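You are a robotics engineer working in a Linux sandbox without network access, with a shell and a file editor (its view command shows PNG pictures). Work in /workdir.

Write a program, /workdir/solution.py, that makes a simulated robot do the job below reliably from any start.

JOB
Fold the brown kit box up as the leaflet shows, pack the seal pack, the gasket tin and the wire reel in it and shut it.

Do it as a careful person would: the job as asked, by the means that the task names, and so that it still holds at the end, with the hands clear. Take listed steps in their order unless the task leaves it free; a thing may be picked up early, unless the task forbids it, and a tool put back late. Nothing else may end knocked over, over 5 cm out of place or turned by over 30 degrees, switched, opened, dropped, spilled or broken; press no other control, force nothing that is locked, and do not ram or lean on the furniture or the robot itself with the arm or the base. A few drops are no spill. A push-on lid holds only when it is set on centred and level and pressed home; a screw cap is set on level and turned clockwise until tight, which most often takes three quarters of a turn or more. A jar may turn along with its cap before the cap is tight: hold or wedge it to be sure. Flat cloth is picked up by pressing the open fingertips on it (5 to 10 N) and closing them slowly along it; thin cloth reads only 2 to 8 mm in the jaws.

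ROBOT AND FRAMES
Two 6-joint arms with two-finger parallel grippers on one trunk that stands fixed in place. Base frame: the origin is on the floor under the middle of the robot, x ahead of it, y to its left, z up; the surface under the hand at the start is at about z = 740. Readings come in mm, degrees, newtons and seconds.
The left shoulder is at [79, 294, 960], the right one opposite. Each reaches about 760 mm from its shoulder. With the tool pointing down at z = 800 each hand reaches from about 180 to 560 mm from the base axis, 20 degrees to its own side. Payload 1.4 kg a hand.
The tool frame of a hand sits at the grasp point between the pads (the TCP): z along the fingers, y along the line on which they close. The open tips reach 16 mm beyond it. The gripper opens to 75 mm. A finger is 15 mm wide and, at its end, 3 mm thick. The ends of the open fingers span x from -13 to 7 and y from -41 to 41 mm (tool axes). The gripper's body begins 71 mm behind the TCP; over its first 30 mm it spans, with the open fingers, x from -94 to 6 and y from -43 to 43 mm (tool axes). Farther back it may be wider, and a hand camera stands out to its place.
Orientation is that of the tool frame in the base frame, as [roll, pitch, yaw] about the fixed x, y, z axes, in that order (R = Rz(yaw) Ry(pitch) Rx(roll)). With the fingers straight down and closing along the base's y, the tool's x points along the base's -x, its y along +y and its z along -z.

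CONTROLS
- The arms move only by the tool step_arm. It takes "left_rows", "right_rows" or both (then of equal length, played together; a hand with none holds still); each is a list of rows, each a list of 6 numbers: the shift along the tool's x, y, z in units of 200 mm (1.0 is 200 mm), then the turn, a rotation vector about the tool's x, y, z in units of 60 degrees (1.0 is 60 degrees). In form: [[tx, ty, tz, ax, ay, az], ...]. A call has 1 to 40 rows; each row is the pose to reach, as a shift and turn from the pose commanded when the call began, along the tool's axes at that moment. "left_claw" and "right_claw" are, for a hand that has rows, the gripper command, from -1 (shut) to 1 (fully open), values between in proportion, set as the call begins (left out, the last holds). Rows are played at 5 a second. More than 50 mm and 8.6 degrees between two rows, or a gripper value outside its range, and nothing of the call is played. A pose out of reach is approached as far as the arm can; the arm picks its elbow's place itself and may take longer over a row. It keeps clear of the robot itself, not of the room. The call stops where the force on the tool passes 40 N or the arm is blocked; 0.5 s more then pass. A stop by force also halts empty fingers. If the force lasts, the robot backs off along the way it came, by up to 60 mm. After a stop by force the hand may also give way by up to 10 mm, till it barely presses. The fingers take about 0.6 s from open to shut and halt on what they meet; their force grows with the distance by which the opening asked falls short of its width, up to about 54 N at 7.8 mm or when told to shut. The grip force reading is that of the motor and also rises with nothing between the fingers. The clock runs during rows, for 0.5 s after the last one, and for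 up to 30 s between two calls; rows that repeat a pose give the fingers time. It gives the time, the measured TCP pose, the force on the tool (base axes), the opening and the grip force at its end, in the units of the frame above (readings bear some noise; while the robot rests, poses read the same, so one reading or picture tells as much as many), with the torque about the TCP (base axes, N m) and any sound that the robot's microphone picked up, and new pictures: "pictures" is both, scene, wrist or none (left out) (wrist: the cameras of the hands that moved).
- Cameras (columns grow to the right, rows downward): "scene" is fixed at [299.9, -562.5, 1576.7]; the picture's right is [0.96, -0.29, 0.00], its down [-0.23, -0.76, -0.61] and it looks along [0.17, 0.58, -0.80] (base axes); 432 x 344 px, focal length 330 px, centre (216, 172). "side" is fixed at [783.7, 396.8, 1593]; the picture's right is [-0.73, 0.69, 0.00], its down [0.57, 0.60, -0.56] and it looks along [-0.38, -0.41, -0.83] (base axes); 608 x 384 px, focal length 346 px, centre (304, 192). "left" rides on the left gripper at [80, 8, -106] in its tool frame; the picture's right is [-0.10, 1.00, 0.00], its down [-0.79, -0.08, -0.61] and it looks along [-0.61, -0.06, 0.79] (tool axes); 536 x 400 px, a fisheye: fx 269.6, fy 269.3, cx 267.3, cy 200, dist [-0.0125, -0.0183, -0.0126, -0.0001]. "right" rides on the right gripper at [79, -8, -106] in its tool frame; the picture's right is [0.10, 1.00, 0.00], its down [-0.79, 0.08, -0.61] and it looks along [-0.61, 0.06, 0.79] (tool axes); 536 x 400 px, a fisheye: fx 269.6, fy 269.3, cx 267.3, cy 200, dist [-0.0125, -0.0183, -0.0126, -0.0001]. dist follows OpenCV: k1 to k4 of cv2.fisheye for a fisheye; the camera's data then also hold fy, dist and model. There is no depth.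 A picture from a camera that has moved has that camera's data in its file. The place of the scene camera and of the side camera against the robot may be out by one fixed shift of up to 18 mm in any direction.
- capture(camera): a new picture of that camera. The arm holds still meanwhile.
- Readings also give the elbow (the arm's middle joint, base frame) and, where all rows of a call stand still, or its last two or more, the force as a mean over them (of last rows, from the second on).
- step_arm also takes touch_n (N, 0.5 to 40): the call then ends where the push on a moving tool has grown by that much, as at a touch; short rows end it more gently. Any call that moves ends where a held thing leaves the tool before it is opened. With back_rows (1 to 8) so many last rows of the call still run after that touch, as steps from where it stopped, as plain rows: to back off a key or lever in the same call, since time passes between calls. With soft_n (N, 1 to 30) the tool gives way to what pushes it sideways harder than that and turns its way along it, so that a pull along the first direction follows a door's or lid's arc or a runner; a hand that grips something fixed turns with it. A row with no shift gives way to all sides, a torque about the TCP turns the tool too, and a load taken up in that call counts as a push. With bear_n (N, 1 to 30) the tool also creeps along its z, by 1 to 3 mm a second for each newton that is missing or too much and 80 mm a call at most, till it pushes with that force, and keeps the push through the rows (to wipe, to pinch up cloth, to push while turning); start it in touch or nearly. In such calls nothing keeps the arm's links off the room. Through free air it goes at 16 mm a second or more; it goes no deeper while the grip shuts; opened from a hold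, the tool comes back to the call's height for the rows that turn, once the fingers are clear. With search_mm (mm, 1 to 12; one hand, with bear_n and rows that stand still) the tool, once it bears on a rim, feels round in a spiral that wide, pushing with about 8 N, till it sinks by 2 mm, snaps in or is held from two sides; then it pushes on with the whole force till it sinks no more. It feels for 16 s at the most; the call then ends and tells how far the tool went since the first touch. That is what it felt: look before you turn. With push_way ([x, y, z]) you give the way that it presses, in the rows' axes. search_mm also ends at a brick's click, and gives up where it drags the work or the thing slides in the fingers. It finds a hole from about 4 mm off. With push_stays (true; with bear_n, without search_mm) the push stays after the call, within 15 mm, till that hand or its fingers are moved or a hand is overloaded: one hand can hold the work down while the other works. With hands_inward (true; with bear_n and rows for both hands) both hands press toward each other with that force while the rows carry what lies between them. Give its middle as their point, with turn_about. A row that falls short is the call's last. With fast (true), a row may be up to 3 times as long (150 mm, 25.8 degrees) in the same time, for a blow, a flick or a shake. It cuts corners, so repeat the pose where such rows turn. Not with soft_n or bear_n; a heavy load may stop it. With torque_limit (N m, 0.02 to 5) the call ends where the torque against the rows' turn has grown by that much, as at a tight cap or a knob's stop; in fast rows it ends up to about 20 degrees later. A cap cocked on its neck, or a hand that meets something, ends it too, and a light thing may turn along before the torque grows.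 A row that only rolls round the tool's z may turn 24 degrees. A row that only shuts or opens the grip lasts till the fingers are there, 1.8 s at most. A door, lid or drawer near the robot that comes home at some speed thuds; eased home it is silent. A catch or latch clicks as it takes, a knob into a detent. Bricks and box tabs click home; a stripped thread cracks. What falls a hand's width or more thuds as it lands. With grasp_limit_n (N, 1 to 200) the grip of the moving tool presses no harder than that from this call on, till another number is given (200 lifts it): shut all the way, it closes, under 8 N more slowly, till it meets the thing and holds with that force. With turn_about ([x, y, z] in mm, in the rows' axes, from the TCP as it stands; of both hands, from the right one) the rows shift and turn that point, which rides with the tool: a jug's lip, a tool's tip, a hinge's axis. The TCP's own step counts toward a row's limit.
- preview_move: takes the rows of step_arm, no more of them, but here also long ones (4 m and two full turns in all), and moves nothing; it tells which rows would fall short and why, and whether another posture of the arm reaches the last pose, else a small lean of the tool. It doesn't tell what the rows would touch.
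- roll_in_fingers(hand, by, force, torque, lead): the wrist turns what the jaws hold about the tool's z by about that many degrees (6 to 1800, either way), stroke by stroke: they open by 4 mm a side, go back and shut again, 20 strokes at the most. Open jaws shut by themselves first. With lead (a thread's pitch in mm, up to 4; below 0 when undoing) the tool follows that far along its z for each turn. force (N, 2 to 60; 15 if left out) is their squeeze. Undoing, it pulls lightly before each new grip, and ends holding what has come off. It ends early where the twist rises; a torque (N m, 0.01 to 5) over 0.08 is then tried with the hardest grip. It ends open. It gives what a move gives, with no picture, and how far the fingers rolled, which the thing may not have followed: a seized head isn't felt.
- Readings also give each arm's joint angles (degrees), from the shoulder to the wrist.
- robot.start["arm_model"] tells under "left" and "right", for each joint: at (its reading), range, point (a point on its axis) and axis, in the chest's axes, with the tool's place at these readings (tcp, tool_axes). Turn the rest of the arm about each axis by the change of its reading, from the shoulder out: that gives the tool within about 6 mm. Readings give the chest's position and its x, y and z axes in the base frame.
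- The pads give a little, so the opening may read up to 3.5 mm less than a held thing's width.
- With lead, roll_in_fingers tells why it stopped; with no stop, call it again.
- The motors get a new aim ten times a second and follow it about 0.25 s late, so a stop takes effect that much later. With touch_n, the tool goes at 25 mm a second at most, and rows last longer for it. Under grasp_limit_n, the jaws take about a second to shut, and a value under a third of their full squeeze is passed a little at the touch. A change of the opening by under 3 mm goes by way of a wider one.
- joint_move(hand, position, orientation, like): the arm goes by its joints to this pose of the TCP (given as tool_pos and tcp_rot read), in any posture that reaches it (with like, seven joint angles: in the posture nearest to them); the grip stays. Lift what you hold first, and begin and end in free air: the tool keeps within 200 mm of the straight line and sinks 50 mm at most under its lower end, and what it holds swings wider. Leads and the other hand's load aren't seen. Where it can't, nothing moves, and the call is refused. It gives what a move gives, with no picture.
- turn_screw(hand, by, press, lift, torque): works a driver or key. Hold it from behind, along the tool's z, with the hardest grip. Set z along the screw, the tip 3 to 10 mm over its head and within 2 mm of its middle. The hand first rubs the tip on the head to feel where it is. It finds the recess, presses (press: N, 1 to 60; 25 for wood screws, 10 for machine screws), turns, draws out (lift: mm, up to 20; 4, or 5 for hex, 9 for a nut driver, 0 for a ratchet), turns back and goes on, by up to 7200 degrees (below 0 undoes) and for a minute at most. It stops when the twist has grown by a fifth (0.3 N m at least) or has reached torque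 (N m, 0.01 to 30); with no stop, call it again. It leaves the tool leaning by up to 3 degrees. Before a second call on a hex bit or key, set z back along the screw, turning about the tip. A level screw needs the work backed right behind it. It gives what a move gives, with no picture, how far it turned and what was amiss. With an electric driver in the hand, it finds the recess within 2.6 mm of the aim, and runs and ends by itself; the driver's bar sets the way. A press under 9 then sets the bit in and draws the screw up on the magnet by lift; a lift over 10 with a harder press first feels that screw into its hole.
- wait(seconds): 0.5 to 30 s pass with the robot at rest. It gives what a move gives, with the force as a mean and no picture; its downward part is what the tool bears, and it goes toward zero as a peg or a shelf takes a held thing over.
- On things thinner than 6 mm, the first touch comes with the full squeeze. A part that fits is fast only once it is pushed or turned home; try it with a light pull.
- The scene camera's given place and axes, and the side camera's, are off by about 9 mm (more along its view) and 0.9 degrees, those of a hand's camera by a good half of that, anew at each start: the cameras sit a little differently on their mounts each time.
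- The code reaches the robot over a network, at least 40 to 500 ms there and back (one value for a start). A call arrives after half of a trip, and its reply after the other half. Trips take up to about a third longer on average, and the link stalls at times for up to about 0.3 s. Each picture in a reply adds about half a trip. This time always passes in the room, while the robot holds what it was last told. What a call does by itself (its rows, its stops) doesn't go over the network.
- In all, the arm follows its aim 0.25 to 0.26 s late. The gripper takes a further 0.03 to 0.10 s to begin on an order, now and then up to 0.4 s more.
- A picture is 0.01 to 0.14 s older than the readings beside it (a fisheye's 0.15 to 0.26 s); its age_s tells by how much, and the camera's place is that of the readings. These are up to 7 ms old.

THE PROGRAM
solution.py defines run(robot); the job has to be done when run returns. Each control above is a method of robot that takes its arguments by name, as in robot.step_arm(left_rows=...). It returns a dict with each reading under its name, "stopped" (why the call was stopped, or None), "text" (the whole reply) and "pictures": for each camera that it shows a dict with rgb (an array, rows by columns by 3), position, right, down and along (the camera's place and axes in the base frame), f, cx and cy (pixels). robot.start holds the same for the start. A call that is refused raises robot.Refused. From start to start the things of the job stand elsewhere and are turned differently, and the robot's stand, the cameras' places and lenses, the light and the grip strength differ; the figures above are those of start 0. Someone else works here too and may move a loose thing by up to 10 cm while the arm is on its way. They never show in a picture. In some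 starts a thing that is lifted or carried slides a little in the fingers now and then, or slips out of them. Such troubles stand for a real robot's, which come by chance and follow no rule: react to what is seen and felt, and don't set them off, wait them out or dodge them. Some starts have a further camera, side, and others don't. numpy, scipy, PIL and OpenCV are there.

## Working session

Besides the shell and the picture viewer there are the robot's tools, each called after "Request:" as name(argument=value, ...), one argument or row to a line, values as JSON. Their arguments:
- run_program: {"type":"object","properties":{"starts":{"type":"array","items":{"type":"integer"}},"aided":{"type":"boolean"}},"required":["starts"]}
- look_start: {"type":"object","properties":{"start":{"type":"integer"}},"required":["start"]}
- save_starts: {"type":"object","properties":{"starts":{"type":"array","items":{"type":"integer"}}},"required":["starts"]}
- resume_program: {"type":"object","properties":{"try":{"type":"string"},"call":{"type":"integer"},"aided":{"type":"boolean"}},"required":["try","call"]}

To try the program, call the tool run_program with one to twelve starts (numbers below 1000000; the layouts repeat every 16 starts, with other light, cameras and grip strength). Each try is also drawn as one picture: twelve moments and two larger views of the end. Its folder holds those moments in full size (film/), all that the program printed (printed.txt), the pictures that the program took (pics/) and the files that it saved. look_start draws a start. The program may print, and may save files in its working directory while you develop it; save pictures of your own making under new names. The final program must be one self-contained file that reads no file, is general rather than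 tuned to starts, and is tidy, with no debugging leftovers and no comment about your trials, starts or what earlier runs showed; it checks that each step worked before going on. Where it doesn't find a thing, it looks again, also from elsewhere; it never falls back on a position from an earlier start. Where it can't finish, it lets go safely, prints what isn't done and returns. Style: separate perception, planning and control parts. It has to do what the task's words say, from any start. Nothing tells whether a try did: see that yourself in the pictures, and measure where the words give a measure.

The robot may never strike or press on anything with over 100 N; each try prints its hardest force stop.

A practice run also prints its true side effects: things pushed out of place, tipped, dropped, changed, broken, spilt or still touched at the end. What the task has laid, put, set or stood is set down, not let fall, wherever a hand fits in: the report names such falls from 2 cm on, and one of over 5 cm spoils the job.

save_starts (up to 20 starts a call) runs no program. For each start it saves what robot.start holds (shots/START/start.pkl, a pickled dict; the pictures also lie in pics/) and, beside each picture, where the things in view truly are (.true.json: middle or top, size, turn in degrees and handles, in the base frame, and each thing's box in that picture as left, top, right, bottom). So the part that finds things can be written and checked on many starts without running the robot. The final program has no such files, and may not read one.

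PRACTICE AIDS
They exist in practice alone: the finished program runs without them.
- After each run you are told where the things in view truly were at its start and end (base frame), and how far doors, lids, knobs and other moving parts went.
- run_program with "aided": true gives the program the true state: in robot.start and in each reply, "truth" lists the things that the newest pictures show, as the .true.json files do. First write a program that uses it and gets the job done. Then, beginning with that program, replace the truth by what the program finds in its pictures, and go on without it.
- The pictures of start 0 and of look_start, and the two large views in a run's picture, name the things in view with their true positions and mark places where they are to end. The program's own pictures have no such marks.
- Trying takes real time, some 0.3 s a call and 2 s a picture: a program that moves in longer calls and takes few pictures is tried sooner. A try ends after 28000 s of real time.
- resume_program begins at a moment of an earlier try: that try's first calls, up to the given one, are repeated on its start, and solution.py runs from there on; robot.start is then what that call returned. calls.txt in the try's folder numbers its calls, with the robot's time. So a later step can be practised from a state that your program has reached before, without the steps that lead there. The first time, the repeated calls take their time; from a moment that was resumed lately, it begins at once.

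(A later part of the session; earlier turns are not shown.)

Request:
run_program(
  starts=[84,87,88,95,81,83,91,94],
  aided=true,
)

```text
start 84: the program ran to its end; ended at 1318 s after 521 calls; force stops 0; side effects: none; picture: runs/078_start84/film.png
truly, at the start (base frame, mm): brown kit box middle [385.0, 93.0, 741.0], turned -169.0 degrees; seal pack middle [265.0, 358.0, 750.0], turned 80.0 degrees; brown kit box inside top [385.0, 91.0, 743.0], turned -169.0 degrees; gasket tin middle [521.0, 286.0, 749.0], turned 124.0 degrees; wire reel middle [289.0, -296.0, 749.0], turned 158.0 degrees; brown kit box inner wall middle [355.0, 252.0, 741.0], turned to 0.0 degrees (shut 90.0, open 0.0); brown kit box wall top middle [360.0, 225.0, 741.0], turned to -0.0 degrees (shut 90.0, open 0.0); brown kit box front wall middle [365.0, 198.0, 741.0], turned to -0.0 degrees (shut 90.0, open 0.0); brown kit box right front ear middle [256.0, 178.0, 741.0], turned to -0.0 degrees (shut 90.0, open 0.0); brown kit box right back ear middle [295.0, -31.0, 741.0], turned to 0.0 degrees (shut 90.0, open 0.0); brown kit box right lid wing middle [325.0, -132.0, 741.0], turned to 0.0 degrees (shut 90.0, open 0.0); brown kit box left front ear middle [474.0, 219.0, 741.0], turned to -0.0 degrees (shut 90.0, open 0.0); brown kit box right side middle [276.0, 73.0, 741.0], turned to 0.0 degrees (shut 90.0, open 0.0); brown kit box back wall middle [405.0, -11.0, 741.0], turned to -0.0 degrees (shut 90.0, open 0.0); brown kit box lid middle [423.0, -111.0, 741.0], turned to 0.0 degrees (shut 90.0, open 0.0); brown kit box left side middle [494.0, 114.0, 741.0], turned to 0.0 degrees (shut 90.0, open 0.0)
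truly, at the end (base frame, mm): brown kit box middle [417.0, 40.0, 741.0], turned -177.0 degrees; seal pack middle [381.0, 67.0, 753.0], turned -176.0 degrees; brown kit box inside top [417.0, 39.0, 743.0], turned -177.0 degrees; gasket tin middle [450.0, 74.0, 752.0], turned -136.0 degrees; wire reel middle [427.0, 1.0, 752.0], turned 160.0 degrees; brown kit box wall top middle [413.0, 119.0, 791.0], turned to 78.7 degrees (shut 90.0, open 0.0); brown kit box front wall middle [413.0, 122.0, 766.0], turned to 89.5 degrees (shut 90.0, open 0.0); brown kit box inner wall middle [413.0, 115.0, 768.0], turned to 100.3 degrees (shut 90.0, open 0.0); brown kit box left front ear middle [470.0, 121.0, 766.0], turned to 89.6 degrees (shut 90.0, open 0.0); brown kit box lid flap middle [413.0, 111.0, 764.0], turned to 84.9 degrees (shut 90.0, open 0.0); brown kit box right front ear middle [356.0, 116.0, 766.0], turned to 89.6 degrees (shut 90.0, open 0.0); brown kit box lid middle [417.0, 33.0, 787.0], turned to 94.8 degrees (shut 90.0, open 0.0); brown kit box left lid wing middle [498.0, 40.0, 768.0], turned to 92.6 degrees (shut 90.0, open 0.0); brown kit box left side middle [503.0, 45.0, 766.0], turned to 89.7 degrees (shut 90.0, open 0.0); brown kit box right back ear middle [361.0, -40.0, 766.0], turned to 90.1 degrees (shut 90.0, open 0.0); brown kit box back wall middle [421.0, -42.0, 766.0], turned to 87.6 degrees (shut 90.0, open 0.0)
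truly, parts that move: brown kit box inner wall turns from 90 (shut) to 0 (open) degrees: 0 at the start, 0 to 111.2 on the way, 100.3 at the end; brown kit box wall top turns from 90 (shut) to 0 (open) degrees: -0 at the start, -0 to 80.4 on the way, 78.7 at the end; brown kit box front wall turns from 90 (shut) to 0 (open) degrees: -0 at the start, -0.4 to 93.7 on the way, 89.5 at the end; brown kit box right front ear turns from 90 (shut) to 0 (open) degrees: -0 at the start, -3.3 to 146.8 on the way, 89.6 at the end; brown kit box right back ear turns from 90 (shut) to 0 (open) degrees: 0 at the start, -3.3 to 152.6 on the way, 90.1 at the end; brown kit box right lid wing turns from 90 (shut) to 0 (open) degrees: 0 at the start, 0 to 155.3 on the way, 91.8 at the end; brown kit box left front ear turns from 90 (shut) to 0 (open) degrees: -0 at the start, -2.5 to 147.4 on the way, 89.6 at the end; brown kit box right side turns from 90 (shut) to 0 (open) degrees: 0 at the start, 0 to 136.1 on the way, 88.7 at the end
reached 15

start 87: the program ran to its end; ended at 1063 s after 473 calls; force stops 0; side effects: none; picture: runs/078_start87/film.png
truly, at the start (base frame, mm): brown kit box middle [448.0, 60.0, 741.0], turned -160.0 degrees; seal pack middle [352.0, 328.0, 750.0], turned 34.0 degrees; brown kit box inside top [448.0, 58.0, 743.0], turned -160.0 degrees; gasket tin middle [470.0, 310.0, 749.0], turned -148.0 degrees; wire reel middle [490.0, -326.0, 749.0], turned 119.0 degrees; brown kit box right side middle [344.0, 21.0, 741.0], turned to 0.0 degrees (shut 90.0, open 0.0); brown kit box right back ear middle [380.0, -78.0, 741.0], turned to 0.0 degrees (shut 90.0, open 0.0); brown kit box right front ear middle [306.0,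 122.0, 741.0], turned to -0.0 degrees (shut 90.0, open 0.0); brown kit box right lid wing middle [426.0, -173.0, 741.0], turned to 0.0 degrees (shut 90.0, open 0.0); diaphragm middle [370.0, 625.0, 751.0], turned -90.0 degrees; brown kit box back wall middle [485.0, -40.0, 741.0], turned to -0.0 degrees (shut 90.0, open 0.0); scrap tray middle [430.0, 485.0, 752.0], turned -90.0 degrees; ring nut middle [325.0, 720.0, 748.0], turned -90.0 degrees; brown kit box lid middle [520.0, -135.0, 741.0], turned to 0.0 degrees (shut 90.0, open 0.0); brown kit box front wall middle [411.0, 159.0, 741.0], turned to -0.0 degrees (shut 90.0, open 0.0); brown kit box wall top middle [401.0, 185.0, 741.0], turned to -0.0 degrees (shut 90.0, open 0.0)
truly, at the end (base frame, mm): brown kit box middle [422.0, 35.0, 741.0], turned 176.0 degrees; seal pack middle [391.0, 63.0, 753.0], turned -4.0 degrees; brown kit box inside top [422.0, 34.0, 743.0], turned 176.0 degrees; wire reel middle [432.0, 2.0, 752.0], turned -146.0 degrees; brown kit box wall top middle [427.0, 114.0, 791.0], turned to 78.4 degrees (shut 90.0, open 0.0); brown kit box front wall middle [427.0, 117.0, 766.0], turned to 89.5 degrees (shut 90.0, open 0.0); brown kit box inner wall middle [427.0, 110.0, 768.0], turned to 100.6 degrees (shut 90.0, open 0.0); brown kit box left front ear middle [484.0, 110.0, 766.0], turned to 89.6 degrees (shut 90.0, open 0.0); brown kit box lid flap middle [427.0, 105.0, 764.0], turned to 85.0 degrees (shut 90.0, open 0.0); brown kit box right front ear middle [370.0, 118.0, 766.0], turned to 89.6 degrees (shut 90.0, open 0.0); brown kit box lid middle [421.0, 28.0, 787.0], turned to 94.8 degrees (shut 90.0, open 0.0); brown kit box back wall middle [416.0, -47.0, 766.0], turned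 to 87.6 degrees (shut 90.0, open 0.0); brown kit box left lid wing middle [503.0, 25.0, 768.0], turned to 90.7 degrees (shut 90.0, open 0.0); brown kit box left side middle [508.0, 30.0, 766.0], turned to 89.7 degrees (shut 90.0, open 0.0); brown kit box right back ear middle [358.0, -39.0, 766.0], turned to 89.9 degrees (shut 90.0, open 0.0); brown kit box left back ear middle [475.0, -47.0, 766.0], turned to 90.0 degrees (shut 90.0, open 0.0)
truly, parts that move: brown kit box right side turns from 90 (shut) to 0 (open) degrees: 0 at the start, 0 to 137.1 on the way, 88.7 at the end; brown kit box right back ear turns from 90 (shut) to 0 (open) degrees: 0 at the start, -5.3 to 153.6 on the way, 89.9 at the end; brown kit box right front ear turns from 90 (shut) to 0 (open) degrees: -0 at the start, -5.3 to 146.8 on the way, 89.6 at the end; brown kit box right lid wing turns from 90 (shut) to 0 (open) degrees: 0 at the start, 0 to 155 on the way, 91.4 at the end; brown kit box back wall turns from 90 (shut) to 0 (open) degrees: -0 at the start, -2.1 to 90.5 on the way, 87.6 at the end; brown kit box lid turns from 90 (shut) to 0 (open) degrees: 0 at the start, -0.1 to 94.8 on the way, 94.8 at the end; brown kit box front wall turns from 90 (shut) to 0 (open) degrees: -0 at the start, -0.1 to 92.7 on the way, 89.5 at the end; brown kit box wall top turns from 90 (shut) to 0 (open) degrees: -0 at the start, -0 to 79.9 on the way, 78.4 at the end
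reached 15

start 88: the program ran to its end; ended at 1095 s after 506 calls; force stops 0; side effects: none; picture: runs/078_start88/film.png
truly, at the start (base frame, mm): brown kit box middle [412.0, -82.0, 741.0], turned -174.0 degrees; seal pack middle [423.0, 163.0, 750.0], turned 98.0 degrees; brown kit box inside top [412.0, -84.0, 743.0], turned -174.0 degrees; gasket tin middle [561.0, 121.0, 749.0], turned 148.0 degrees; wire reel middle [429.0, -482.0, 749.0], turned -59.0 degrees; brown kit box right back ear middle [313.0, -200.0, 741.0], turned to 0.0 degrees (shut 90.0, open 0.0); brown kit box right side middle [302.0, -95.0, 741.0], turned to 0.0 degrees (shut 90.0, open 0.0); diaphragm middle [420.0, 525.0, 751.0], turned -90.0 degrees; brown kit box back wall middle [424.0, -188.0, 741.0], turned to -0.0 degrees (shut 90.0, open 0.0); brown kit box right lid wing middle [335.0, -303.0, 741.0], turned to 0.0 degrees (shut 90.0, open 0.0); scrap tray middle [480.0, 385.0, 752.0], turned -90.0 degrees; ring nut middle [375.0, 620.0, 748.0], turned -90.0 degrees; brown kit box right front ear middle [290.0, 12.0, 741.0], turned to -0.0 degrees (shut 90.0, open 0.0); brown kit box lid middle [435.0, -288.0, 741.0], turned to 0.0 degrees (shut 90.0, open 0.0); brown kit box front wall middle [400.0, 23.0, 741.0], turned to -0.0 degrees (shut 90.0, open 0.0); brown kit box left back ear middle [534.0, -175.0, 741.0], turned to 0.0 degrees (shut 90.0, open 0.0)
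truly, at the end (base frame, mm): brown kit box middle [414.0, 21.0, 741.0], turned 179.0 degrees; seal pack middle [381.0, 45.0, 753.0], turned 178.0 degrees; brown kit box inside top [414.0, 19.0, 743.0], turned 179.0 degrees; gasket tin middle [453.0, 50.0, 752.0], turned -172.0 degrees; wire reel middle [417.0, -16.0, 752.0], turned -67.0 degrees; brown kit box wall top middle [415.0, 100.0, 791.0], turned to 77.8 degrees (shut 90.0, open 0.0); brown kit box left front ear middle [473.0, 99.0, 766.0], turned to 89.6 degrees (shut 90.0, open 0.0); brown kit box inner wall middle [415.0, 96.0, 768.0], turned to 101.1 degrees (shut 90.0, open 0.0); brown kit box front wall middle [415.0, 103.0, 766.0], turned to 89.6 degrees (shut 90.0, open 0.0); brown kit box lid flap middle [415.0, 91.0, 764.0], turned to 85.1 degrees (shut 90.0, open 0.0); brown kit box right front ear middle [358.0, 100.0, 766.0], turned to 89.6 degrees (shut 90.0, open 0.0); brown kit box lid middle [414.0, 14.0, 787.0], turned to 94.7 degrees (shut 90.0, open 0.0); brown kit box left lid wing middle [495.0, 15.0, 768.0], turned to 92.7 degrees (shut 90.0, open 0.0); brown kit box left side middle [501.0, 20.0, 766.0], turned to 89.7 degrees (shut 90.0, open 0.0); brown kit box back wall middle [413.0, -62.0, 766.0], turned to 87.6 degrees (shut 90.0, open 0.0); brown kit box right back ear middle [354.0, -56.0, 766.0], turned to 90.3 degrees (shut 90.0, open 0.0)
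truly, parts that move: brown kit box right back ear turns from 90 (shut) to 0 (open) degrees: 0 at the start, -5.4 to 152.2 on the way, 90.3 at the end; brown kit box right side turns from 90 (shut) to 0 (open) degrees: 0 at the start, 0 to 137.2 on the way, 88.6 at the end; brown kit box back wall turns from 90 (shut) to 0 (open) degrees: -0 at the start, -5.6 to 90.5 on the way, 87.6 at the end; brown kit box right lid wing turns from 90 (shut) to 0 (open) degrees: 0 at the start, 0 to 154.7 on the way, 91.7 at the end; brown kit box right front ear turns from 90 (shut) to 0 (open) degrees: -0 at the start, -5.4 to 146.8 on the way, 89.6 at the end; brown kit box lid turns from 90 (shut) to 0 (open) degrees: 0 at the start, 0 to 94.7 on the way, 94.7 at the end; brown kit box front wall turns from 90 (shut) to 0 (open) degrees: -0 at the start, -4.4 to 92.8 on the way, 89.6 at the end; brown kit box left back ear turns from 90 (shut) to 0 (open) degrees: 0 at the start, -2.5 to 153.9 on the way, 90.5 at the end
reached 15

start 95: the program ran to its end; ended at 1350 s after 601 calls; force stops 0; side effects: kit tin was dropped, not set down; gasket tin was let fall 14 cm into its place; picture: runs/078_start95/film.png
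truly, at the start (base frame, mm): brown kit box middle [343.0, 107.0, 741.0], turned 165.0 degrees; seal pack middle [313.0, 372.0, 750.0], turned 19.0 degrees; brown kit box inside top [343.0, 106.0, 743.0], turned 165.0 degrees; gasket tin middle [514.0, 379.0, 749.0], turned -76.0 degrees; wire reel middle [254.0, -435.0, 749.0], turned -21.0 degrees; brown kit box right front ear middle [263.0, 240.0, 741.0], turned to -0.0 degrees (shut 90.0, open 0.0); brown kit box back wall middle [316.0, 5.0, 741.0], turned to -0.0 degrees (shut 90.0, open 0.0); brown kit box lid middle [290.0, -93.0, 741.0], turned to 0.0 degrees (shut 90.0, open 0.0); brown kit box right lid wing middle [192.0, -70.0, 741.0], turned to 0.0 degrees (shut 90.0, open 0.0); brown kit box right back ear middle [209.0, 34.0, 741.0], turned to 0.0 degrees (shut 90.0, open 0.0); brown kit box wall top middle [378.0, 237.0, 741.0], turned to -0.0 degrees (shut 90.0, open 0.0); brown kit box inner wall middle [385.0, 264.0, 741.0], turned to -0.0 degrees (shut 90.0, open 0.0); brown kit box front wall middle [370.0, 210.0, 741.0], turned to -0.0 degrees (shut 90.0, open 0.0); brown kit box left lid wing middle [387.0, -122.0, 741.0], turned to 0.0 degrees (shut 90.0, open 0.0); brown kit box right side middle [236.0, 136.0, 741.0], turned to 0.0 degrees (shut 90.0, open 0.0); brown kit box lid flap middle [265.0, -186.0, 741.0], turned to 0.0 degrees (shut 90.0, open 0.0)
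truly, at the end (base frame, mm): brown kit box middle [416.0, 52.0, 741.0], turned 171.0 degrees; seal pack middle [388.0, 86.0, 753.0], turned -9.0 degrees; brown kit box inside top [416.0, 51.0, 743.0], turned 171.0 degrees; gasket tin middle [481.0, 107.0, 766.0], turned 171.0 degrees; wire reel middle [421.0, 15.0, 752.0], turned -26.0 degrees; brown kit box lid middle [402.0, -39.0, 854.0], turned to 52.3 degrees (shut 90.0, open 0.0); brown kit box left lid wing middle [486.0, -32.0, 853.0], turned to 90.9 degrees (shut 90.0, open 0.0); brown kit box lid flap middle [408.0, -5.0, 941.0], turned to 37.3 degrees (shut 90.0, open 0.0); brown kit box right front ear middle [371.0, 139.0, 767.0], turned to 89.6 degrees (shut 90.0, open 0.0); brown kit box wall top middle [428.0, 130.0, 791.0], turned to 80.0 degrees (shut 90.0, open 0.0); brown kit box right lid wing middle [325.0, -8.0, 853.0], turned to 91.4 degrees (shut 90.0, open 0.0); brown kit box back wall middle [402.0, -43.0, 761.0], turned to 52.1 degrees (shut 90.0, open 0.0); brown kit box front wall middle [428.0, 133.0, 766.0], turned to 89.5 degrees (shut 90.0, open 0.0); brown kit box inner wall middle [427.0, 126.0, 768.0], turned to 99.1 degrees (shut 90.0, open 0.0); brown kit box left back ear middle [463.0, -35.0, 766.0], turned to 88.3 degrees (shut 90.0, open 0.0); brown kit box right back ear middle [346.0, -17.0, 766.0], turned to 88.2 degrees (shut 90.0, open 0.0)
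truly, parts that move: brown kit box right front ear turns from 90 (shut) to 0 (open) degrees: -0 at the start, -4.7 to 146.9 on the way, 89.6 at the end; brown kit box back wall turns from 90 (shut) to 0 (open) degrees: -0 at the start, -0.8 to 90.6 on the way, 52.1 at the end; brown kit box lid turns from 90 (shut) to 0 (open) degrees: 0 at the start, 0 to 87.4 on the way, 52.3 at the end; brown kit box right lid wing turns from 90 (shut) to 0 (open) degrees: 0 at the start, 0 to 154.7 on the way, 91.4 at the end; brown kit box right back ear turns from 90 (shut) to 0 (open) degrees: 0 at the start, -4.6 to 153.2 on the way, 88.2 at the end; brown kit box wall top turns from 90 (shut) to 0 (open) degrees: -0 at the start, -0 to 90 on the way, 80 at the end; brown kit box inner wall turns from 90 (shut) to 0 (open) degrees: -0 at the start, -0 to 108.2 on the way, 99.1 at the end; brown kit box front wall turns from 90 (shut) to 0 (open) degrees: -0 at the start, -1.4 to 92.9 on the way, 89.5 at the end
reached 14

start 81: the program ran to its end; ended at 1479 s after 626 calls; force stops 1, the hardest at 40 N; side effects: none; picture: runs/078_start81/film.png
truly, at the start (base frame, mm): brown kit box middle [488.0, -76.0, 741.0], turned 176.0 degrees; seal pack middle [503.0, 232.0, 750.0], turned 154.0 degrees; brown kit box inside top [488.0, -78.0, 743.0], turned 176.0 degrees; gasket tin middle [624.0, 199.0, 749.0], turned 80.0 degrees; wire reel middle [545.0, -496.0, 749.0], turned -138.0 degrees; brown kit box right front ear middle [385.0, 39.0, 741.0], turned to -0.0 degrees (shut 90.0, open 0.0); brown kit box right back ear middle [369.0, -174.0, 741.0], turned to 0.0 degrees (shut 90.0, open 0.0); brown kit box right side middle [377.0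, -68.0, 741.0], turned to 0.0 degrees (shut 90.0, open 0.0); brown kit box wall top middle [497.0, 58.0, 741.0], turned to -0.0 degrees (shut 90.0, open 0.0); brown kit box inner wall middle [499.0, 85.0, 741.0], turned to 0.0 degrees (shut 90.0, open 0.0); brown kit box front wall middle [495.0, 30.0, 741.0], turned to -0.0 degrees (shut 90.0, open 0.0); brown kit box right lid wing middle [372.0, -279.0, 741.0], turned to 0.0 degrees (shut 90.0, open 0.0); brown kit box back wall middle [480.0, -182.0, 741.0], turned to -0.0 degrees (shut 90.0, open 0.0); brown kit box lid middle [473.0, -283.0, 741.0], turned to 0.0 degrees (shut 90.0, open 0.0); brown kit box left front ear middle [606.0, 23.0, 741.0], turned to -0.0 degrees (shut 90.0, open 0.0); brown kit box lid flap middle [466.0, -379.0, 741.0], turned to 0.0 degrees (shut 90.0, open 0.0)
truly, at the end (base frame, mm): brown kit box middle [449.0, -22.0, 741.0], turned -175.0 degrees; brown kit box inside top [449.0, -24.0, 743.0], turned -175.0 degrees; gasket tin middle [487.0, 12.0, 752.0], turned 124.0 degrees; wire reel middle [464.0, -60.0, 752.0], turned 59.0 degrees; brown kit box wall top middle [441.0, 56.0, 791.0], turned to 79.9 degrees (shut 90.0, open 0.0); brown kit box left front ear middle [499.0, 61.0, 766.0], turned to 89.6 degrees (shut 90.0, open 0.0); brown kit box front wall middle [441.0, 59.0, 766.0], turned to 89.5 degrees (shut 90.0, open 0.0); brown kit box inner wall middle [442.0, 52.0, 768.0], turned to 99.1 degrees (shut 90.0, open 0.0); brown kit box lid flap middle [442.0, 48.0, 764.0], turned to 85.0 degrees (shut 90.0, open 0.0); brown kit box lid middle [449.0, -29.0, 787.0], turned to 94.8 degrees (shut 90.0, open 0.0); brown kit box right front ear middle [384.0, 50.0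, 766.0], turned to 89.6 degrees (shut 90.0, open 0.0); brown kit box left side middle [535.0, -14.0, 766.0], turned to 89.7 degrees (shut 90.0, open 0.0); brown kit box left lid wing middle [530.0, -19.0, 768.0], turned to 92.2 degrees (shut 90.0, open 0.0); brown kit box right back ear middle [397.0, -106.0, 766.0], turned to 90.0 degrees (shut 90.0, open 0.0); brown kit box back wall middle [456.0, -105.0, 766.0], turned to 87.6 degrees (shut 90.0, open 0.0); brown kit box left back ear middle [515.0, -95.0, 766.0], turned to 90.0 degrees (shut 90.0, open 0.0)
truly, parts that move: brown kit box right front ear turns from 90 (shut) to 0 (open) degrees: -0 at the start, -4.1 to 147.7 on the way, 89.6 at the end; brown kit box right back ear turns from 90 (shut) to 0 (open) degrees: 0 at the start, -4.1 to 151.7 on the way, 90 at the end; brown kit box right side turns from 90 (shut) to 0 (open) degrees: 0 at the start, 0 to 136.5 on the way, 88.7 at the end; brown kit box wall top turns from 90 (shut) to 0 (open) degrees: -0 at the start, -0 to 80.2 on the way, 79.9 at the end; brown kit box inner wall turns from 90 (shut) to 0 (open) degrees: 0 at the start, 0 to 112.8 on the way, 99.1 at the end; brown kit box front wall turns from 90 (shut) to 0 (open) degrees: -0 at the start, -2.3 to 93.1 on the way, 89.5 at the end; brown kit box right lid wing turns from 90 (shut) to 0 (open) degrees: 0 at the start, 0 to 154.5 on the way, 91.7 at the end; brown kit box back wall turns from 90 (shut) to 0 (open) degrees: -0 at the start, -2.9 to 90.5 on the way, 87.6 at the end
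reached 15

start 83: the program ran to its end; ended at 1772 s after 732 calls; force stops 0; side effects: kit seals was dropped, not set down; seal pack was let fall 6 cm into its place; picture: runs/078_start83/film.png
truly, at the start (base frame, mm): brown kit box middle [386.0, -195.0, 741.0], turned 149.0 degrees; seal pack middle [330.0, 199.0, 750.0], turned 167.0 degrees; brown kit box inside top [386.0, -196.0, 743.0], turned 149.0 degrees; gasket tin middle [448.0, 172.0, 749.0], turned -145.0 degrees; wire reel middle [262.0, -565.0, 749.0], turned -54.0 degrees; brown kit box back wall middle [332.0, -286.0, 741.0], turned to -0.0 degrees (shut 90.0, open 0.0); brown kit box right back ear middle [237.0, -228.0, 741.0], turned to 0.0 degrees (shut 90.0, open 0.0); brown kit box right side middle [291.0, -137.0, 741.0], turned to 0.0 degrees (shut 90.0, open 0.0); brown kit box lid middle [279.0, -372.0, 741.0], turned to -0.0 degrees (shut 90.0, open 0.0); brown kit box right lid wing middle [191.0, -323.0, 741.0], turned to 0.0 degrees (shut 90.0, open 0.0); brown kit box right front ear middle [347.0, -45.0, 741.0], turned to -0.0 degrees (shut 90.0, open 0.0); brown kit box left back ear middle [427.0, -342.0, 741.0], turned to 0.0 degrees (shut 90.0, open 0.0); brown kit box left side middle [482.0, -252.0, 741.0], turned to 0.0 degrees (shut 90.0, open 0.0); brown kit box left lid wing middle [364.0, -427.0, 741.0], turned to 0.0 degrees (shut 90.0, open 0.0); brown kit box front wall middle [441.0, -103.0, 741.0], turned to -0.0 degrees (shut 90.0, open 0.0); brown kit box lid flap middle [230.0, -455.0, 741.0], turned to 0.0 degrees (shut 90.0, open 0.0)
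truly, at the end (base frame, mm): brown kit box middle [294.0, 216.0, 754.0], turned 173.0 degrees; seal pack middle [250.0, 260.0, 782.0], turned -158.0 degrees; brown kit box inside top [294.0, 214.0, 755.0], turned 173.0 degrees; gasket tin middle [336.0, 236.0, 769.0], turned -130.0 degrees; wire reel middle [385.0, -464.0, 749.0], turned -52.0 degrees; brown kit box wall top middle [302.0, 285.0, 815.0], turned to 78.7 degrees (shut 90.0, open 0.0); brown kit box left front ear middle [360.0, 282.0, 791.0], turned to 89.6 degrees (shut 90.0, open 0.0); brown kit box inner wall middle [302.0, 285.0, 792.0], turned to 100.3 degrees (shut 90.0, open 0.0); brown kit box front wall middle [303.0, 292.0, 791.0], turned to 89.5 degrees (shut 90.0, open 0.0); brown kit box left side middle [380.0, 202.0, 778.0], turned to 88.7 degrees (shut 90.0, open 0.0); brown kit box right front ear middle [245.0, 295.0, 791.0], turned to 89.9 degrees (shut 90.0, open 0.0); scrap tray middle [381.0, 347.0, 752.0], turned -95.0 degrees; brown kit box right side middle [207.0, 222.0, 778.0], turned to 88.5 degrees (shut 90.0, open 0.0); brown kit box left back ear middle [344.0, 127.0, 767.0], turned to 88.3 degrees (shut 90.0, open 0.0); brown kit box right back ear middle [225.0, 141.0, 767.0], turned to 87.2 degrees (shut 90.0, open 0.0); brown kit box back wall middle [282.0, 111.0, 742.0], turned to 9.0 degrees (shut 90.0, open 0.0)
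truly, parts that move: brown kit box back wall turns from 90 (shut) to 0 (open) degrees: -0 at the start, -0.6 to 62.4 on the way, 9 at the end; brown kit box right back ear turns from 90 (shut) to 0 (open) degrees: 0 at the start, -5.3 to 153.5 on the way, 87.2 at the end; brown kit box right side turns from 90 (shut) to 0 (open) degrees: 0 at the start, 0 to 137.1 on the way, 88.5 at the end; brown kit box lid turns from 90 (shut) to 0 (open) degrees: -0 at the start, -0.1 to 84.5 on the way, 17.1 at the end; brown kit box right lid wing turns from 90 (shut) to 0 (open) degrees: 0 at the start, 0 to 153.8 on the way, 91.2 at the end; brown kit box right front ear turns from 90 (shut) to 0 (open) degrees: -0 at the start, -5.3 to 149.3 on the way, 89.9 at the end; brown kit box left back ear turns from 90 (shut) to 0 (open) degrees: 0 at the start, -2.5 to 155.8 on the way, 88.3 at the end; brown kit box left side turns from 90 (shut) to 0 (open) degrees: 0 at the start, 0 to 135.7 on the way, 88.7 at the end
reached 12

start 91: the program ran to its end; ended at 1218 s after 546 calls; force stops 0; side effects: none; picture: runs/078_start91/film.png
truly, at the start (base frame, mm): brown kit box middle [325.0, -53.0, 741.0], turned -160.0 degrees; seal pack middle [272.0, 235.0, 750.0], turned 14.0 degrees; brown kit box inside top [325.0, -54.0, 743.0], turned -160.0 degrees; gasket tin middle [443.0, 264.0, 749.0], turned -27.0 degrees; wire reel middle [350.0, -468.0, 749.0], turned 81.0 degrees; brown kit box wall top middle [278.0, 73.0, 741.0], turned to -0.0 degrees (shut 90.0, open 0.0); brown kit box front wall middle [288.0, 47.0, 741.0], turned to -0.0 degrees (shut 90.0, open 0.0); brown kit box inner wall middle [269.0, 99.0, 741.0], turned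 to 0.0 degrees (shut 90.0, open 0.0); brown kit box right back ear middle [257.0, -190.0, 741.0], turned to 0.0 degrees (shut 90.0, open 0.0); brown kit box back wall middle [361.0, -153.0, 741.0], turned to -0.0 degrees (shut 90.0, open 0.0); brown kit box right front ear middle [183.0, 10.0, 741.0], turned to -0.0 degrees (shut 90.0, open 0.0); brown kit box right side middle [220.0, -91.0, 741.0], turned to 0.0 degrees (shut 90.0, open 0.0); brown kit box left front ear middle [392.0, 86.0, 741.0], turned to -0.0 degrees (shut 90.0, open 0.0); brown kit box right lid wing middle [302.0, -285.0, 741.0], turned to 0.0 degrees (shut 90.0, open 0.0); brown kit box lid middle [396.0, -247.0, 741.0], turned to 0.0 degrees (shut 90.0, open 0.0); brown kit box left back ear middle [465.0, -114.0, 741.0], turned to 0.0 degrees (shut 90.0, open 0.0)
truly, at the end (base frame, mm): brown kit box middle [421.0, 35.0, 741.0], turned 178.0 degrees; seal pack middle [386.0, 61.0, 753.0], turned -2.0 degrees; brown kit box inside top [421.0, 33.0, 743.0], turned 178.0 degrees; gasket tin middle [457.0, 64.0, 752.0], turned -64.0 degrees; wire reel middle [426.0, -1.0, 752.0], turned 116.0 degrees; brown kit box wall top middle [424.0, 113.0, 791.0], turned to 76.3 degrees (shut 90.0, open 0.0); brown kit box inner wall middle [424.0, 109.0, 768.0], turned to 102.6 degrees (shut 90.0, open 0.0); brown kit box front wall middle [424.0, 116.0, 766.0], turned to 89.6 degrees (shut 90.0, open 0.0); brown kit box left front ear middle [481.0, 111.0, 766.0], turned to 89.6 degrees (shut 90.0, open 0.0); brown kit box lid flap middle [424.0, 105.0, 764.0], turned to 85.1 degrees (shut 90.0, open 0.0); brown kit box lid middle [421.0, 28.0, 787.0], turned to 94.7 degrees (shut 90.0, open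 0.0); brown kit box left lid wing middle [502.0, 27.0, 768.0], turned to 91.8 degrees (shut 90.0, open 0.0); brown kit box left side middle [507.0, 31.0, 766.0], turned to 89.7 degrees (shut 90.0, open 0.0); brown kit box back wall middle [417.0, -48.0, 766.0], turned to 87.6 degrees (shut 90.0, open 0.0); brown kit box right lid wing middle [339.0, 34.0, 768.0], turned to 90.9 degrees (shut 90.0, open 0.0); brown kit box right side middle [334.0, 38.0, 766.0], turned to 89.7 degrees (shut 90.0, open 0.0)
truly, parts that move: brown kit box wall top turns from 90 (shut) to 0 (open) degrees: -0 at the start, -0 to 79.4 on the way, 76.3 at the end; brown kit box front wall turns from 90 (shut) to 0 (open) degrees: -0 at the start, -1.3 to 92.8 on the way, 89.6 at the end; brown kit box inner wall turns from 90 (shut) to 0 (open) degrees: 0 at the start, 0 to 118.4 on the way, 102.6 at the end; brown kit box right back ear turns from 90 (shut) to 0 (open) degrees: 0 at the start, -6.6 to 153.9 on the way, 89.8 at the end; brown kit box back wall turns from 90 (shut) to 0 (open) degrees: -0 at the start, -2.3 to 90.5 on the way, 87.6 at the end; brown kit box right front ear turns from 90 (shut) to 0 (open) degrees: -0 at the start, -6.7 to 146.9 on the way, 89.6 at the end; brown kit box right side turns from 90 (shut) to 0 (open) degrees: 0 at the start, 0 to 137.8 on the way, 89.7 at the end; brown kit box left front ear turns from 90 (shut) to 0 (open) degrees: -0 at the start, -3 to 145.4 on the way, 89.6 at the end
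reached 15

start 94: the program ran to its end; ended at 1265 s after 486 calls; force stops 0; side effects: none; picture: runs/078_start94/film.png
truly, at the start (base frame, mm): brown kit box middle [472.0, -62.0, 741.0], turned 157.0 degrees; seal pack middle [557.0, 231.0, 750.0], turned -156.0 degrees; brown kit box inside top [471.0, -64.0, 743.0], turned 157.0 degrees; gasket tin middle [431.0, 256.0, 749.0], turned -124.0 degrees; wire reel middle [315.0, -420.0, 749.0], turned 131.0 degrees; brown kit box right lid wing middle [296.0, -217.0, 741.0], turned to 0.0 degrees (shut 90.0, open 0.0); brown kit box right back ear middle [328.0, -116.0, 741.0], turned to 0.0 degrees (shut 90.0, open 0.0); brown kit box lid middle [391.0, -253.0, 741.0], turned to 0.0 degrees (shut 90.0, open 0.0); brown kit box back wall middle [430.0, -160.0, 741.0], turned to -0.0 degrees (shut 90.0, open 0.0); diaphragm middle [370.0, 525.0, 751.0], turned -90.0 degrees; brown kit box lid flap middle [353.0, -342.0, 741.0], turned to 0.0 degrees (shut 90.0, open 0.0); ring nut middle [325.0, 620.0, 748.0], turned -90.0 degrees; brown kit box right side middle [369.0, -19.0, 741.0], turned to 0.0 degrees (shut 90.0, open 0.0); scrap tray middle [430.0, 385.0, 752.0], turned -90.0 degrees; brown kit box left lid wing middle [482.0, -295.0, 741.0], turned to 0.0 degrees (shut 90.0, open 0.0); brown kit box left back ear middle [532.0, -203.0, 741.0], turned to 0.0 degrees (shut 90.0, open 0.0)
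truly, at the end (base frame, mm): brown kit box middle [422.0, 30.0, 741.0], turned 175.0 degrees; seal pack middle [389.0, 59.0, 753.0], turned 175.0 degrees; brown kit box inside top [422.0, 29.0, 743.0], turned 175.0 degrees; gasket tin middle [462.0, 57.0, 752.0], turned -53.0 degrees; wire reel middle [429.0, -8.0, 752.0], turned 115.0 degrees; brown kit box wall top middle [430.0, 108.0, 791.0], turned to 79.6 degrees (shut 90.0, open 0.0); brown kit box front wall middle [430.0, 112.0, 766.0], turned to 89.5 degrees (shut 90.0, open 0.0); brown kit box inner wall middle [429.0, 105.0, 768.0], turned to 99.4 degrees (shut 90.0, open 0.0); brown kit box left front ear middle [487.0, 103.0, 766.0], turned to 89.6 degrees (shut 90.0, open 0.0); brown kit box lid flap middle [429.0, 100.0, 764.0], turned to 85.1 degrees (shut 90.0, open 0.0); brown kit box right front ear middle [372.0, 114.0, 766.0], turned to 89.6 degrees (shut 90.0, open 0.0); brown kit box lid middle [422.0, 23.0, 787.0], turned to 94.7 degrees (shut 90.0, open 0.0); brown kit box left lid wing middle [503.0, 18.0, 768.0], turned to 92.8 degrees (shut 90.0, open 0.0); brown kit box left side middle [509.0, 22.0, 766.0], turned to 89.7 degrees (shut 90.0, open 0.0); brown kit box back wall middle [415.0, -52.0, 766.0], turned to 87.6 degrees (shut 90.0, open 0.0); brown kit box right back ear middle [357.0, -42.0, 766.0], turned to 89.7 degrees (shut 90.0, open 0.0)
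truly, parts that move: brown kit box right lid wing turns from 90 (shut) to 0 (open) degrees: 0 at the start, 0 to 154.4 on the way, 91.2 at the end; brown kit box right back ear turns from 90 (shut) to 0 (open) degrees: 0 at the start, -5.6 to 153.2 on the way, 89.7 at the end; brown kit box lid turns from 90 (shut) to 0 (open) degrees: 0 at the start, 0 to 94.7 on the way, 94.7 at the end; brown kit box back wall turns from 90 (shut) to 0 (open) degrees: -0 at the start, -1 to 90.6 on the way, 87.6 at the end; brown kit box lid flap turns from 90 (shut) to 0 (open) degrees: 0 at the start, -16.2 to 113.4 on the way, 85.1 at the end; brown kit box right side turns from 90 (shut) to 0 (open) degrees: 0 at the start, 0 to 137.3 on the way, 88.7 at the end; brown kit box left lid wing turns from 90 (shut) to 0 (open) degrees: 0 at the start, 0 to 156.9 on the way, 92.8 at the end; brown kit box left back ear turns from 90 (shut) to 0 (open) degrees: 0 at the start, -2.3 to 152.3 on the way, 89.5 at the end
reached 15
```

```bash
cd /workdir; for s in 83 95; do echo "=== $s"; cat runs/078_start$s/printed.txt | tail -5; sed -n '/drops/,$p' runs/078_start$s/dev.txt | cut -c1-230 | head -90; done
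```

```text
=== 83
reached 12
== 11 drops call 367 real 1058
== 12 pack the items call 367 real 1058
DROP at [-11.6  66.6 106.2]
  MISHAP ('dropped',) ['play:2631', 'travel:1673', 'travel:2580', 'set_down:2287']
  MISHAP ('the item is not in the hand',) ['check_hold:2279', 'grip:2283', 'carry:2270', 'move:2222']
[381] t858 n2 q0.81 at 423,5,-3.2 err -7.1,-7.6,-1.2 BW=5/nan LID=23/22
  close 66 [399.2  70.8] -> [414.   61.2 760. ] 0.59 standing true [418.  67. 763.] tilt 90
[385] n2 seal pack [414.   71.2] true [418.  67. 763.]
  TOPPLE seal pack
  close 68 [240.6 283.4] -> [236.8 239.5 760. ] 0.30 standing true [250. 257. 782.] tilt 82
  close 76 [479. 312.] -> [446.7 360.  760. ] 0.21 standing true [250. 257. 782.] tilt 82
  close 78 [298.5 321.6] -> [294. 320. 750.] 0.25  true [250. 257. 782.] tilt 82
  close 86 [600. 470.] -> [626. 351. 750.] 0.24  true [250. 257. 782.] tilt 82
  close 88 [302.  329.9] -> [293.3 309.2 760. ] 0.28 standing true [250. 257. 782.] tilt 82
  close 96 [617. 500.] -> [597. 402. 750.] 0.25  true [250. 257. 782.] tilt 82
  close 98 [299.9 310. ] -> [293.3 312.5 750. ] 0.29  true [250. 257. 782.] tilt 82
FAILED the seal pack was not found [250. 257. 782.] 82
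DROP at [55.6 84.  98. ]
  MISHAP ('dropped',) ['play:2631', 'travel:1673', 'travel:2580', 'set_down:2287']
  MISHAP ('the item is not in the hand',) ['check_hold:2279', 'grip:2283', 'carry:2270', 'move:2222']
[473] t1113 n8 q0.67 at 291,206,-7.6 err -2.8,-6.5,-0.6 BW=-0/9 LID=18/17
[475] n1 gasket tin [505.  83.] true [511.  91. 749.]
[488] n1 gasket tin [339. 221.] true [336. 236. 769.]
DROP at [  83.4 -752.3   88.1]
  MISHAP ('dropped',) ['play:2631', 'travel:1673', 'travel:2580', 'set_down:2287']
  MISHAP ('the item is not in the hand',) ['check_hold:2279', 'grip:2283', 'carry:2270', 'move:2222']
[508] t1196 n6 q0.48 at 292,208,-7.7 err -2.2,-7.7,-0.7 BW=-2/9 LID=19/17
[510] n1 wire reel [ 275. -555.] true [ 291. -548.  749.]
  # 516 ['right hand out of reach, approached as far as the arm can: row 26 (row 26: the arm would meet the other arm; s']
  MISHAP ('out of reach',) ['play:1722', 'play:2622', 'travel:1673', 'travel:2580']
  anchor right [3.9 0.6] [3.  0.6] False
[533] t1257 n6 q0.48 at 292,208,-7.7 err -2.3,-8.1,-0.7 BW=-2/9 LID=20/17 nW=87/91
[535] n1 wire reel [ 274. -553.] true [ 290. -546.  749.]
  # 541 ['right hand out of reach, approached as far as the arm can: row 26 (row 26: the arm would meet the other arm; s']
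  MISHAP ('out of reach',) ['play:1722', 'play:2622', 'travel:1673', 'travel:2580']
  anchor right [8.3 1. ] [1.8 0.3] False
[558] t1318 n6 q0.48 at 292,208,-7.7 err -2.1,-8.0,-0.7 BW=-2/9 LID=19/17 nW=87/91
[560] n1 wire reel [ 272. -553.] true [ 288. -546.  749.]
  # 566 ['right hand out of reach, approached as far as the arm can: row 26 (row 26: the arm would meet the other arm; s']
  MISHAP ('out of reach',) ['play:1722', 'play:2622', 'travel:1673', 'travel:2580']
  anchor right [4.6 0.7] [4.6 0.8] False
[583] t1381 n6 q0.48 at 292,208,-7.7 err -2.4,-8.1,-0.7 BW=-2/9 LID=19/17 nW=87/91
[585] n1 wire reel [ 273. -551.] true [ 289. -544.  749.]
  # 591 ['right hand out of reach, approached as far as the arm can: row 26 (row 26: the arm would meet the other arm; s']
  MISHAP ('out of reach',) ['play:1722', 'play:2622', 'travel:1673', 'travel:2580']
  anchor right [7.7 0.8] [3.9 0.5] False
[608] t1442 n6 q0.48 at 292,208,-7.7 err -2.0,-7.9,-0.7 BW=-2/9 LID=19/17 nW=87/91
[610] n1 wire reel [ 273. -551.] true [ 289. -543.  749.]
  # 616 ['right hand out of reach, approached as far as the arm can: row 26 (row 26: the arm would meet the other arm; s']
  MISHAP ('out of reach',) ['play:1722', 'play:2622', 'travel:1673', 'travel:2580']
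  anchor right [7.2 1.2] [2.1 0.5] False
[633] t1505 n6 q0.48 at 292,207,-7.7 err -2.0,-8.6,-0.7 BW=-2/9 LID=20/17 nW=87/91
[635] n1 wire reel [ 269. -550.] true [ 285. -543.  749.]
  # 641 ['stopped in row 11 (right hand): the held thing left the tool; the commanded pose is now the measured one']
  MISHAP ('stopped in row 11 (right hand): the held thing left the tool; the commanded pose is now the measured one',) ['play:1722', 'play:2622', 'travel:1673', 'travel:2580']
  MISHAP ('the item is not in the hand',) ['check_hold:2279', 'grip:2283', 'carry:2270', 'move:2222']
  anchor right [3.9 1. ] [2.5 0.3] False
  anchor left [1.8 0.7] [1.8 0.7] False
[656] t1554 n6 q0.49 at 292,208,-7.7 err -2.1,-8.3,-0.7 BW=-2/9 LID=19/17 nW=87/91
  close 167 [ 429.3 -361.3] -> [ 371.2 -459.3  761.7] 0.20 standing true [ 385. -464.  749.] tilt 0
[671] n9 wire reel [ 370. -473.] true [ 385. -464.  749.]
FAILED the wire reel could not be moved [ 385. -464.  749.] 0
[681] t1604 n6 q0.49 at 292,208,-7.7 err -2.2,-8.2,-0.7 BW=-2/9 LID=20/17 FL=53/52 nW=87/91 fW=92/93
  close 182 [240.6 283.4] -> [297.3 327.  750. ] 0.31  true [250. 260. 782.] tilt 82
  close 190 [609. 477.] -> [625. 351. 750.] 0.28  true [250. 260. 782.] tilt 82
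  close 192 [298.7 325.7] -> [294.  322.8 750. ] 0.29  true [250. 260. 782.] tilt 82
  close 200 [290.7 323.5] -> [295.2 312.  760. ] 0.27 standing true [250. 260. 782.] tilt 82
  close 208 [617. 497.] -> [599. 509. 750.] 0.26  true [250. 260. 782.] tilt 82
  close 210 [302.  317.6] -> [293.  310.8 760. ] 0.25 standing true [250. 260. 782.] tilt 82
('FAILED', Failed('the seal pack was not found'))
== end 12 call 732 clock 1772 real 2377
=== 95
reached 14
== 11 drops call 342 real 1012
== 12 pack the items call 342 real 1012
DROP at [-31.5 197.2  98.2]
  MISHAP ('dropped',) ['play:2631', 'travel:1673', 'travel:2580', 'set_down:2287']
  MISHAP ('the item is not in the hand',) ['check_hold:2279', 'grip:2283', 'carry:2270', 'move:2222']
[356] t821 n2 q0.73 at 406,22,-3.8 err -6.6,2.4,0.2 BW=7/8 LID=21/20
[358] n1 seal pack [388. 228.] true [395. 226. 750.]
[371] n1 seal pack [376.  51.] true [382.  50. 753.]
DROP at [ 56.2  69.6 195.6]
  # 378 ['heard: thud']
  MISHAP ('dropped',) ['play:2631', 'travel:1673', 'travel:2580', 'set_down:2287']
  MISHAP ('the item is not in the hand',) ['check_hold:2279', 'grip:2283', 'carry:2270', 'move:2222']
[385] t886 n2 q0.73 at 407,23,-3.7 err -6.0,3.3,0.3 BW=7/8 LID=21/20
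  close 70 [471.9  95.4] -> [469.5  66.8 763.6] 0.27 standing true [477.  78. 767.] tilt 87
  close 78 [483.  51.] -> [474.   79.3 763.6] 0.39 standing true [477.  78. 767.] tilt 87
  close 80 [421.1 446.1] -> [377.3 411.3 763.6] 0.14 standing true [477.  78. 767.] tilt 87
  close 88 [473.  66.] -> [470.5  78.8 763.6] 0.37 standing true [477.  78. 767.] tilt 87
  close 90 [ 273.4 -583.4] -> [ 269.4 -587.4  749.5] 0.20  true [477.  78. 767.] tilt 87
  close 98 [481. 116.] -> [491.2  57.6 763.6] 0.28 standing true [477.  78. 767.] tilt 87
  close 100 [ 272.9 -581.2] -> [ 269.4 -587.4  749.5] 0.24  true [477.  78. 767.] tilt 87
FAILED the gasket tin was not found [477.  78. 767.] 87
DROP at [ -76.4 -435.   146.8]
  # 448 ['heard: thud']
  MISHAP ('dropped',) ['play:2631', 'travel:1673', 'travel:2580', 'set_down:2287']
  MISHAP ('the item is not in the hand',) ['check_hold:2279', 'grip:2283', 'carry:2270', 'move:2222']
[455] t1050 n2 q0.74 at 406,23,-3.8 err -6.6,2.7,0.2 BW=7/nan LID=21/20
[457] n1 wire reel [ 319. -425.] true [ 321. -427.  749.]
[470] n1 wire reel [416. -15.] true [421. -16. 752.]
[473] t1091 n2 q0.73 at 407,23,-3.7 err -5.9,3.0,0.3 BW=7/8 LID=21/nan FL=54/54 nW=92/92 fW=92/nan
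== 13 check the lid call 473 real 1415
== 14 shut the lid call 473 real 1415
  MISHAP ('the flap does not go in',) ['tuck_flap:2201', 'shut:2156', 'attempt:2322', 'improve:2332']
[505] t1156 n4 q0.66 at 411,37,-5.8 err -4.4,0.6,0.2 BW=51/50 LID=41/41 FL=63/65 nBE=84/90
  MISHAP ('the flap does not go in',) ['tuck_flap:2201', 'shut:2156', 'attempt:2322', 'improve:2332']
[537] t1222 n4 q0.68 at 410,37,-6.5 err -4.4,0.1,0.5 BW=51/52 LID=51/51 FL=33/36 nBE=84/88
  MISHAP ('the flap does not go in',) ['tuck_flap:2201', 'shut:2156', 'attempt:2322', 'improve:2332']
[569] t1286 n4 q0.74 at 412,50,-6.9 err -4.6,0.4,0.1 BW=85/86 LID=80/79 FL=83/91 nBE=84/89 fBE=85/89
  MISHAP ('the flap does not go in',) ['tuck_flap:2201', 'shut:2156', 'attempt:2322', 'improve:2332']
[601] t1350 n4 q0.66 at 412,53,-7.9 err -4.3,1.1,1.1 BW=51/52 LID=53/52 FL=33/37 nBE=85/88 nW=87/91
('FAILED', Failed('it did not work in 4 tries'))
== end 14 call 601 clock 1350 real 1744
```

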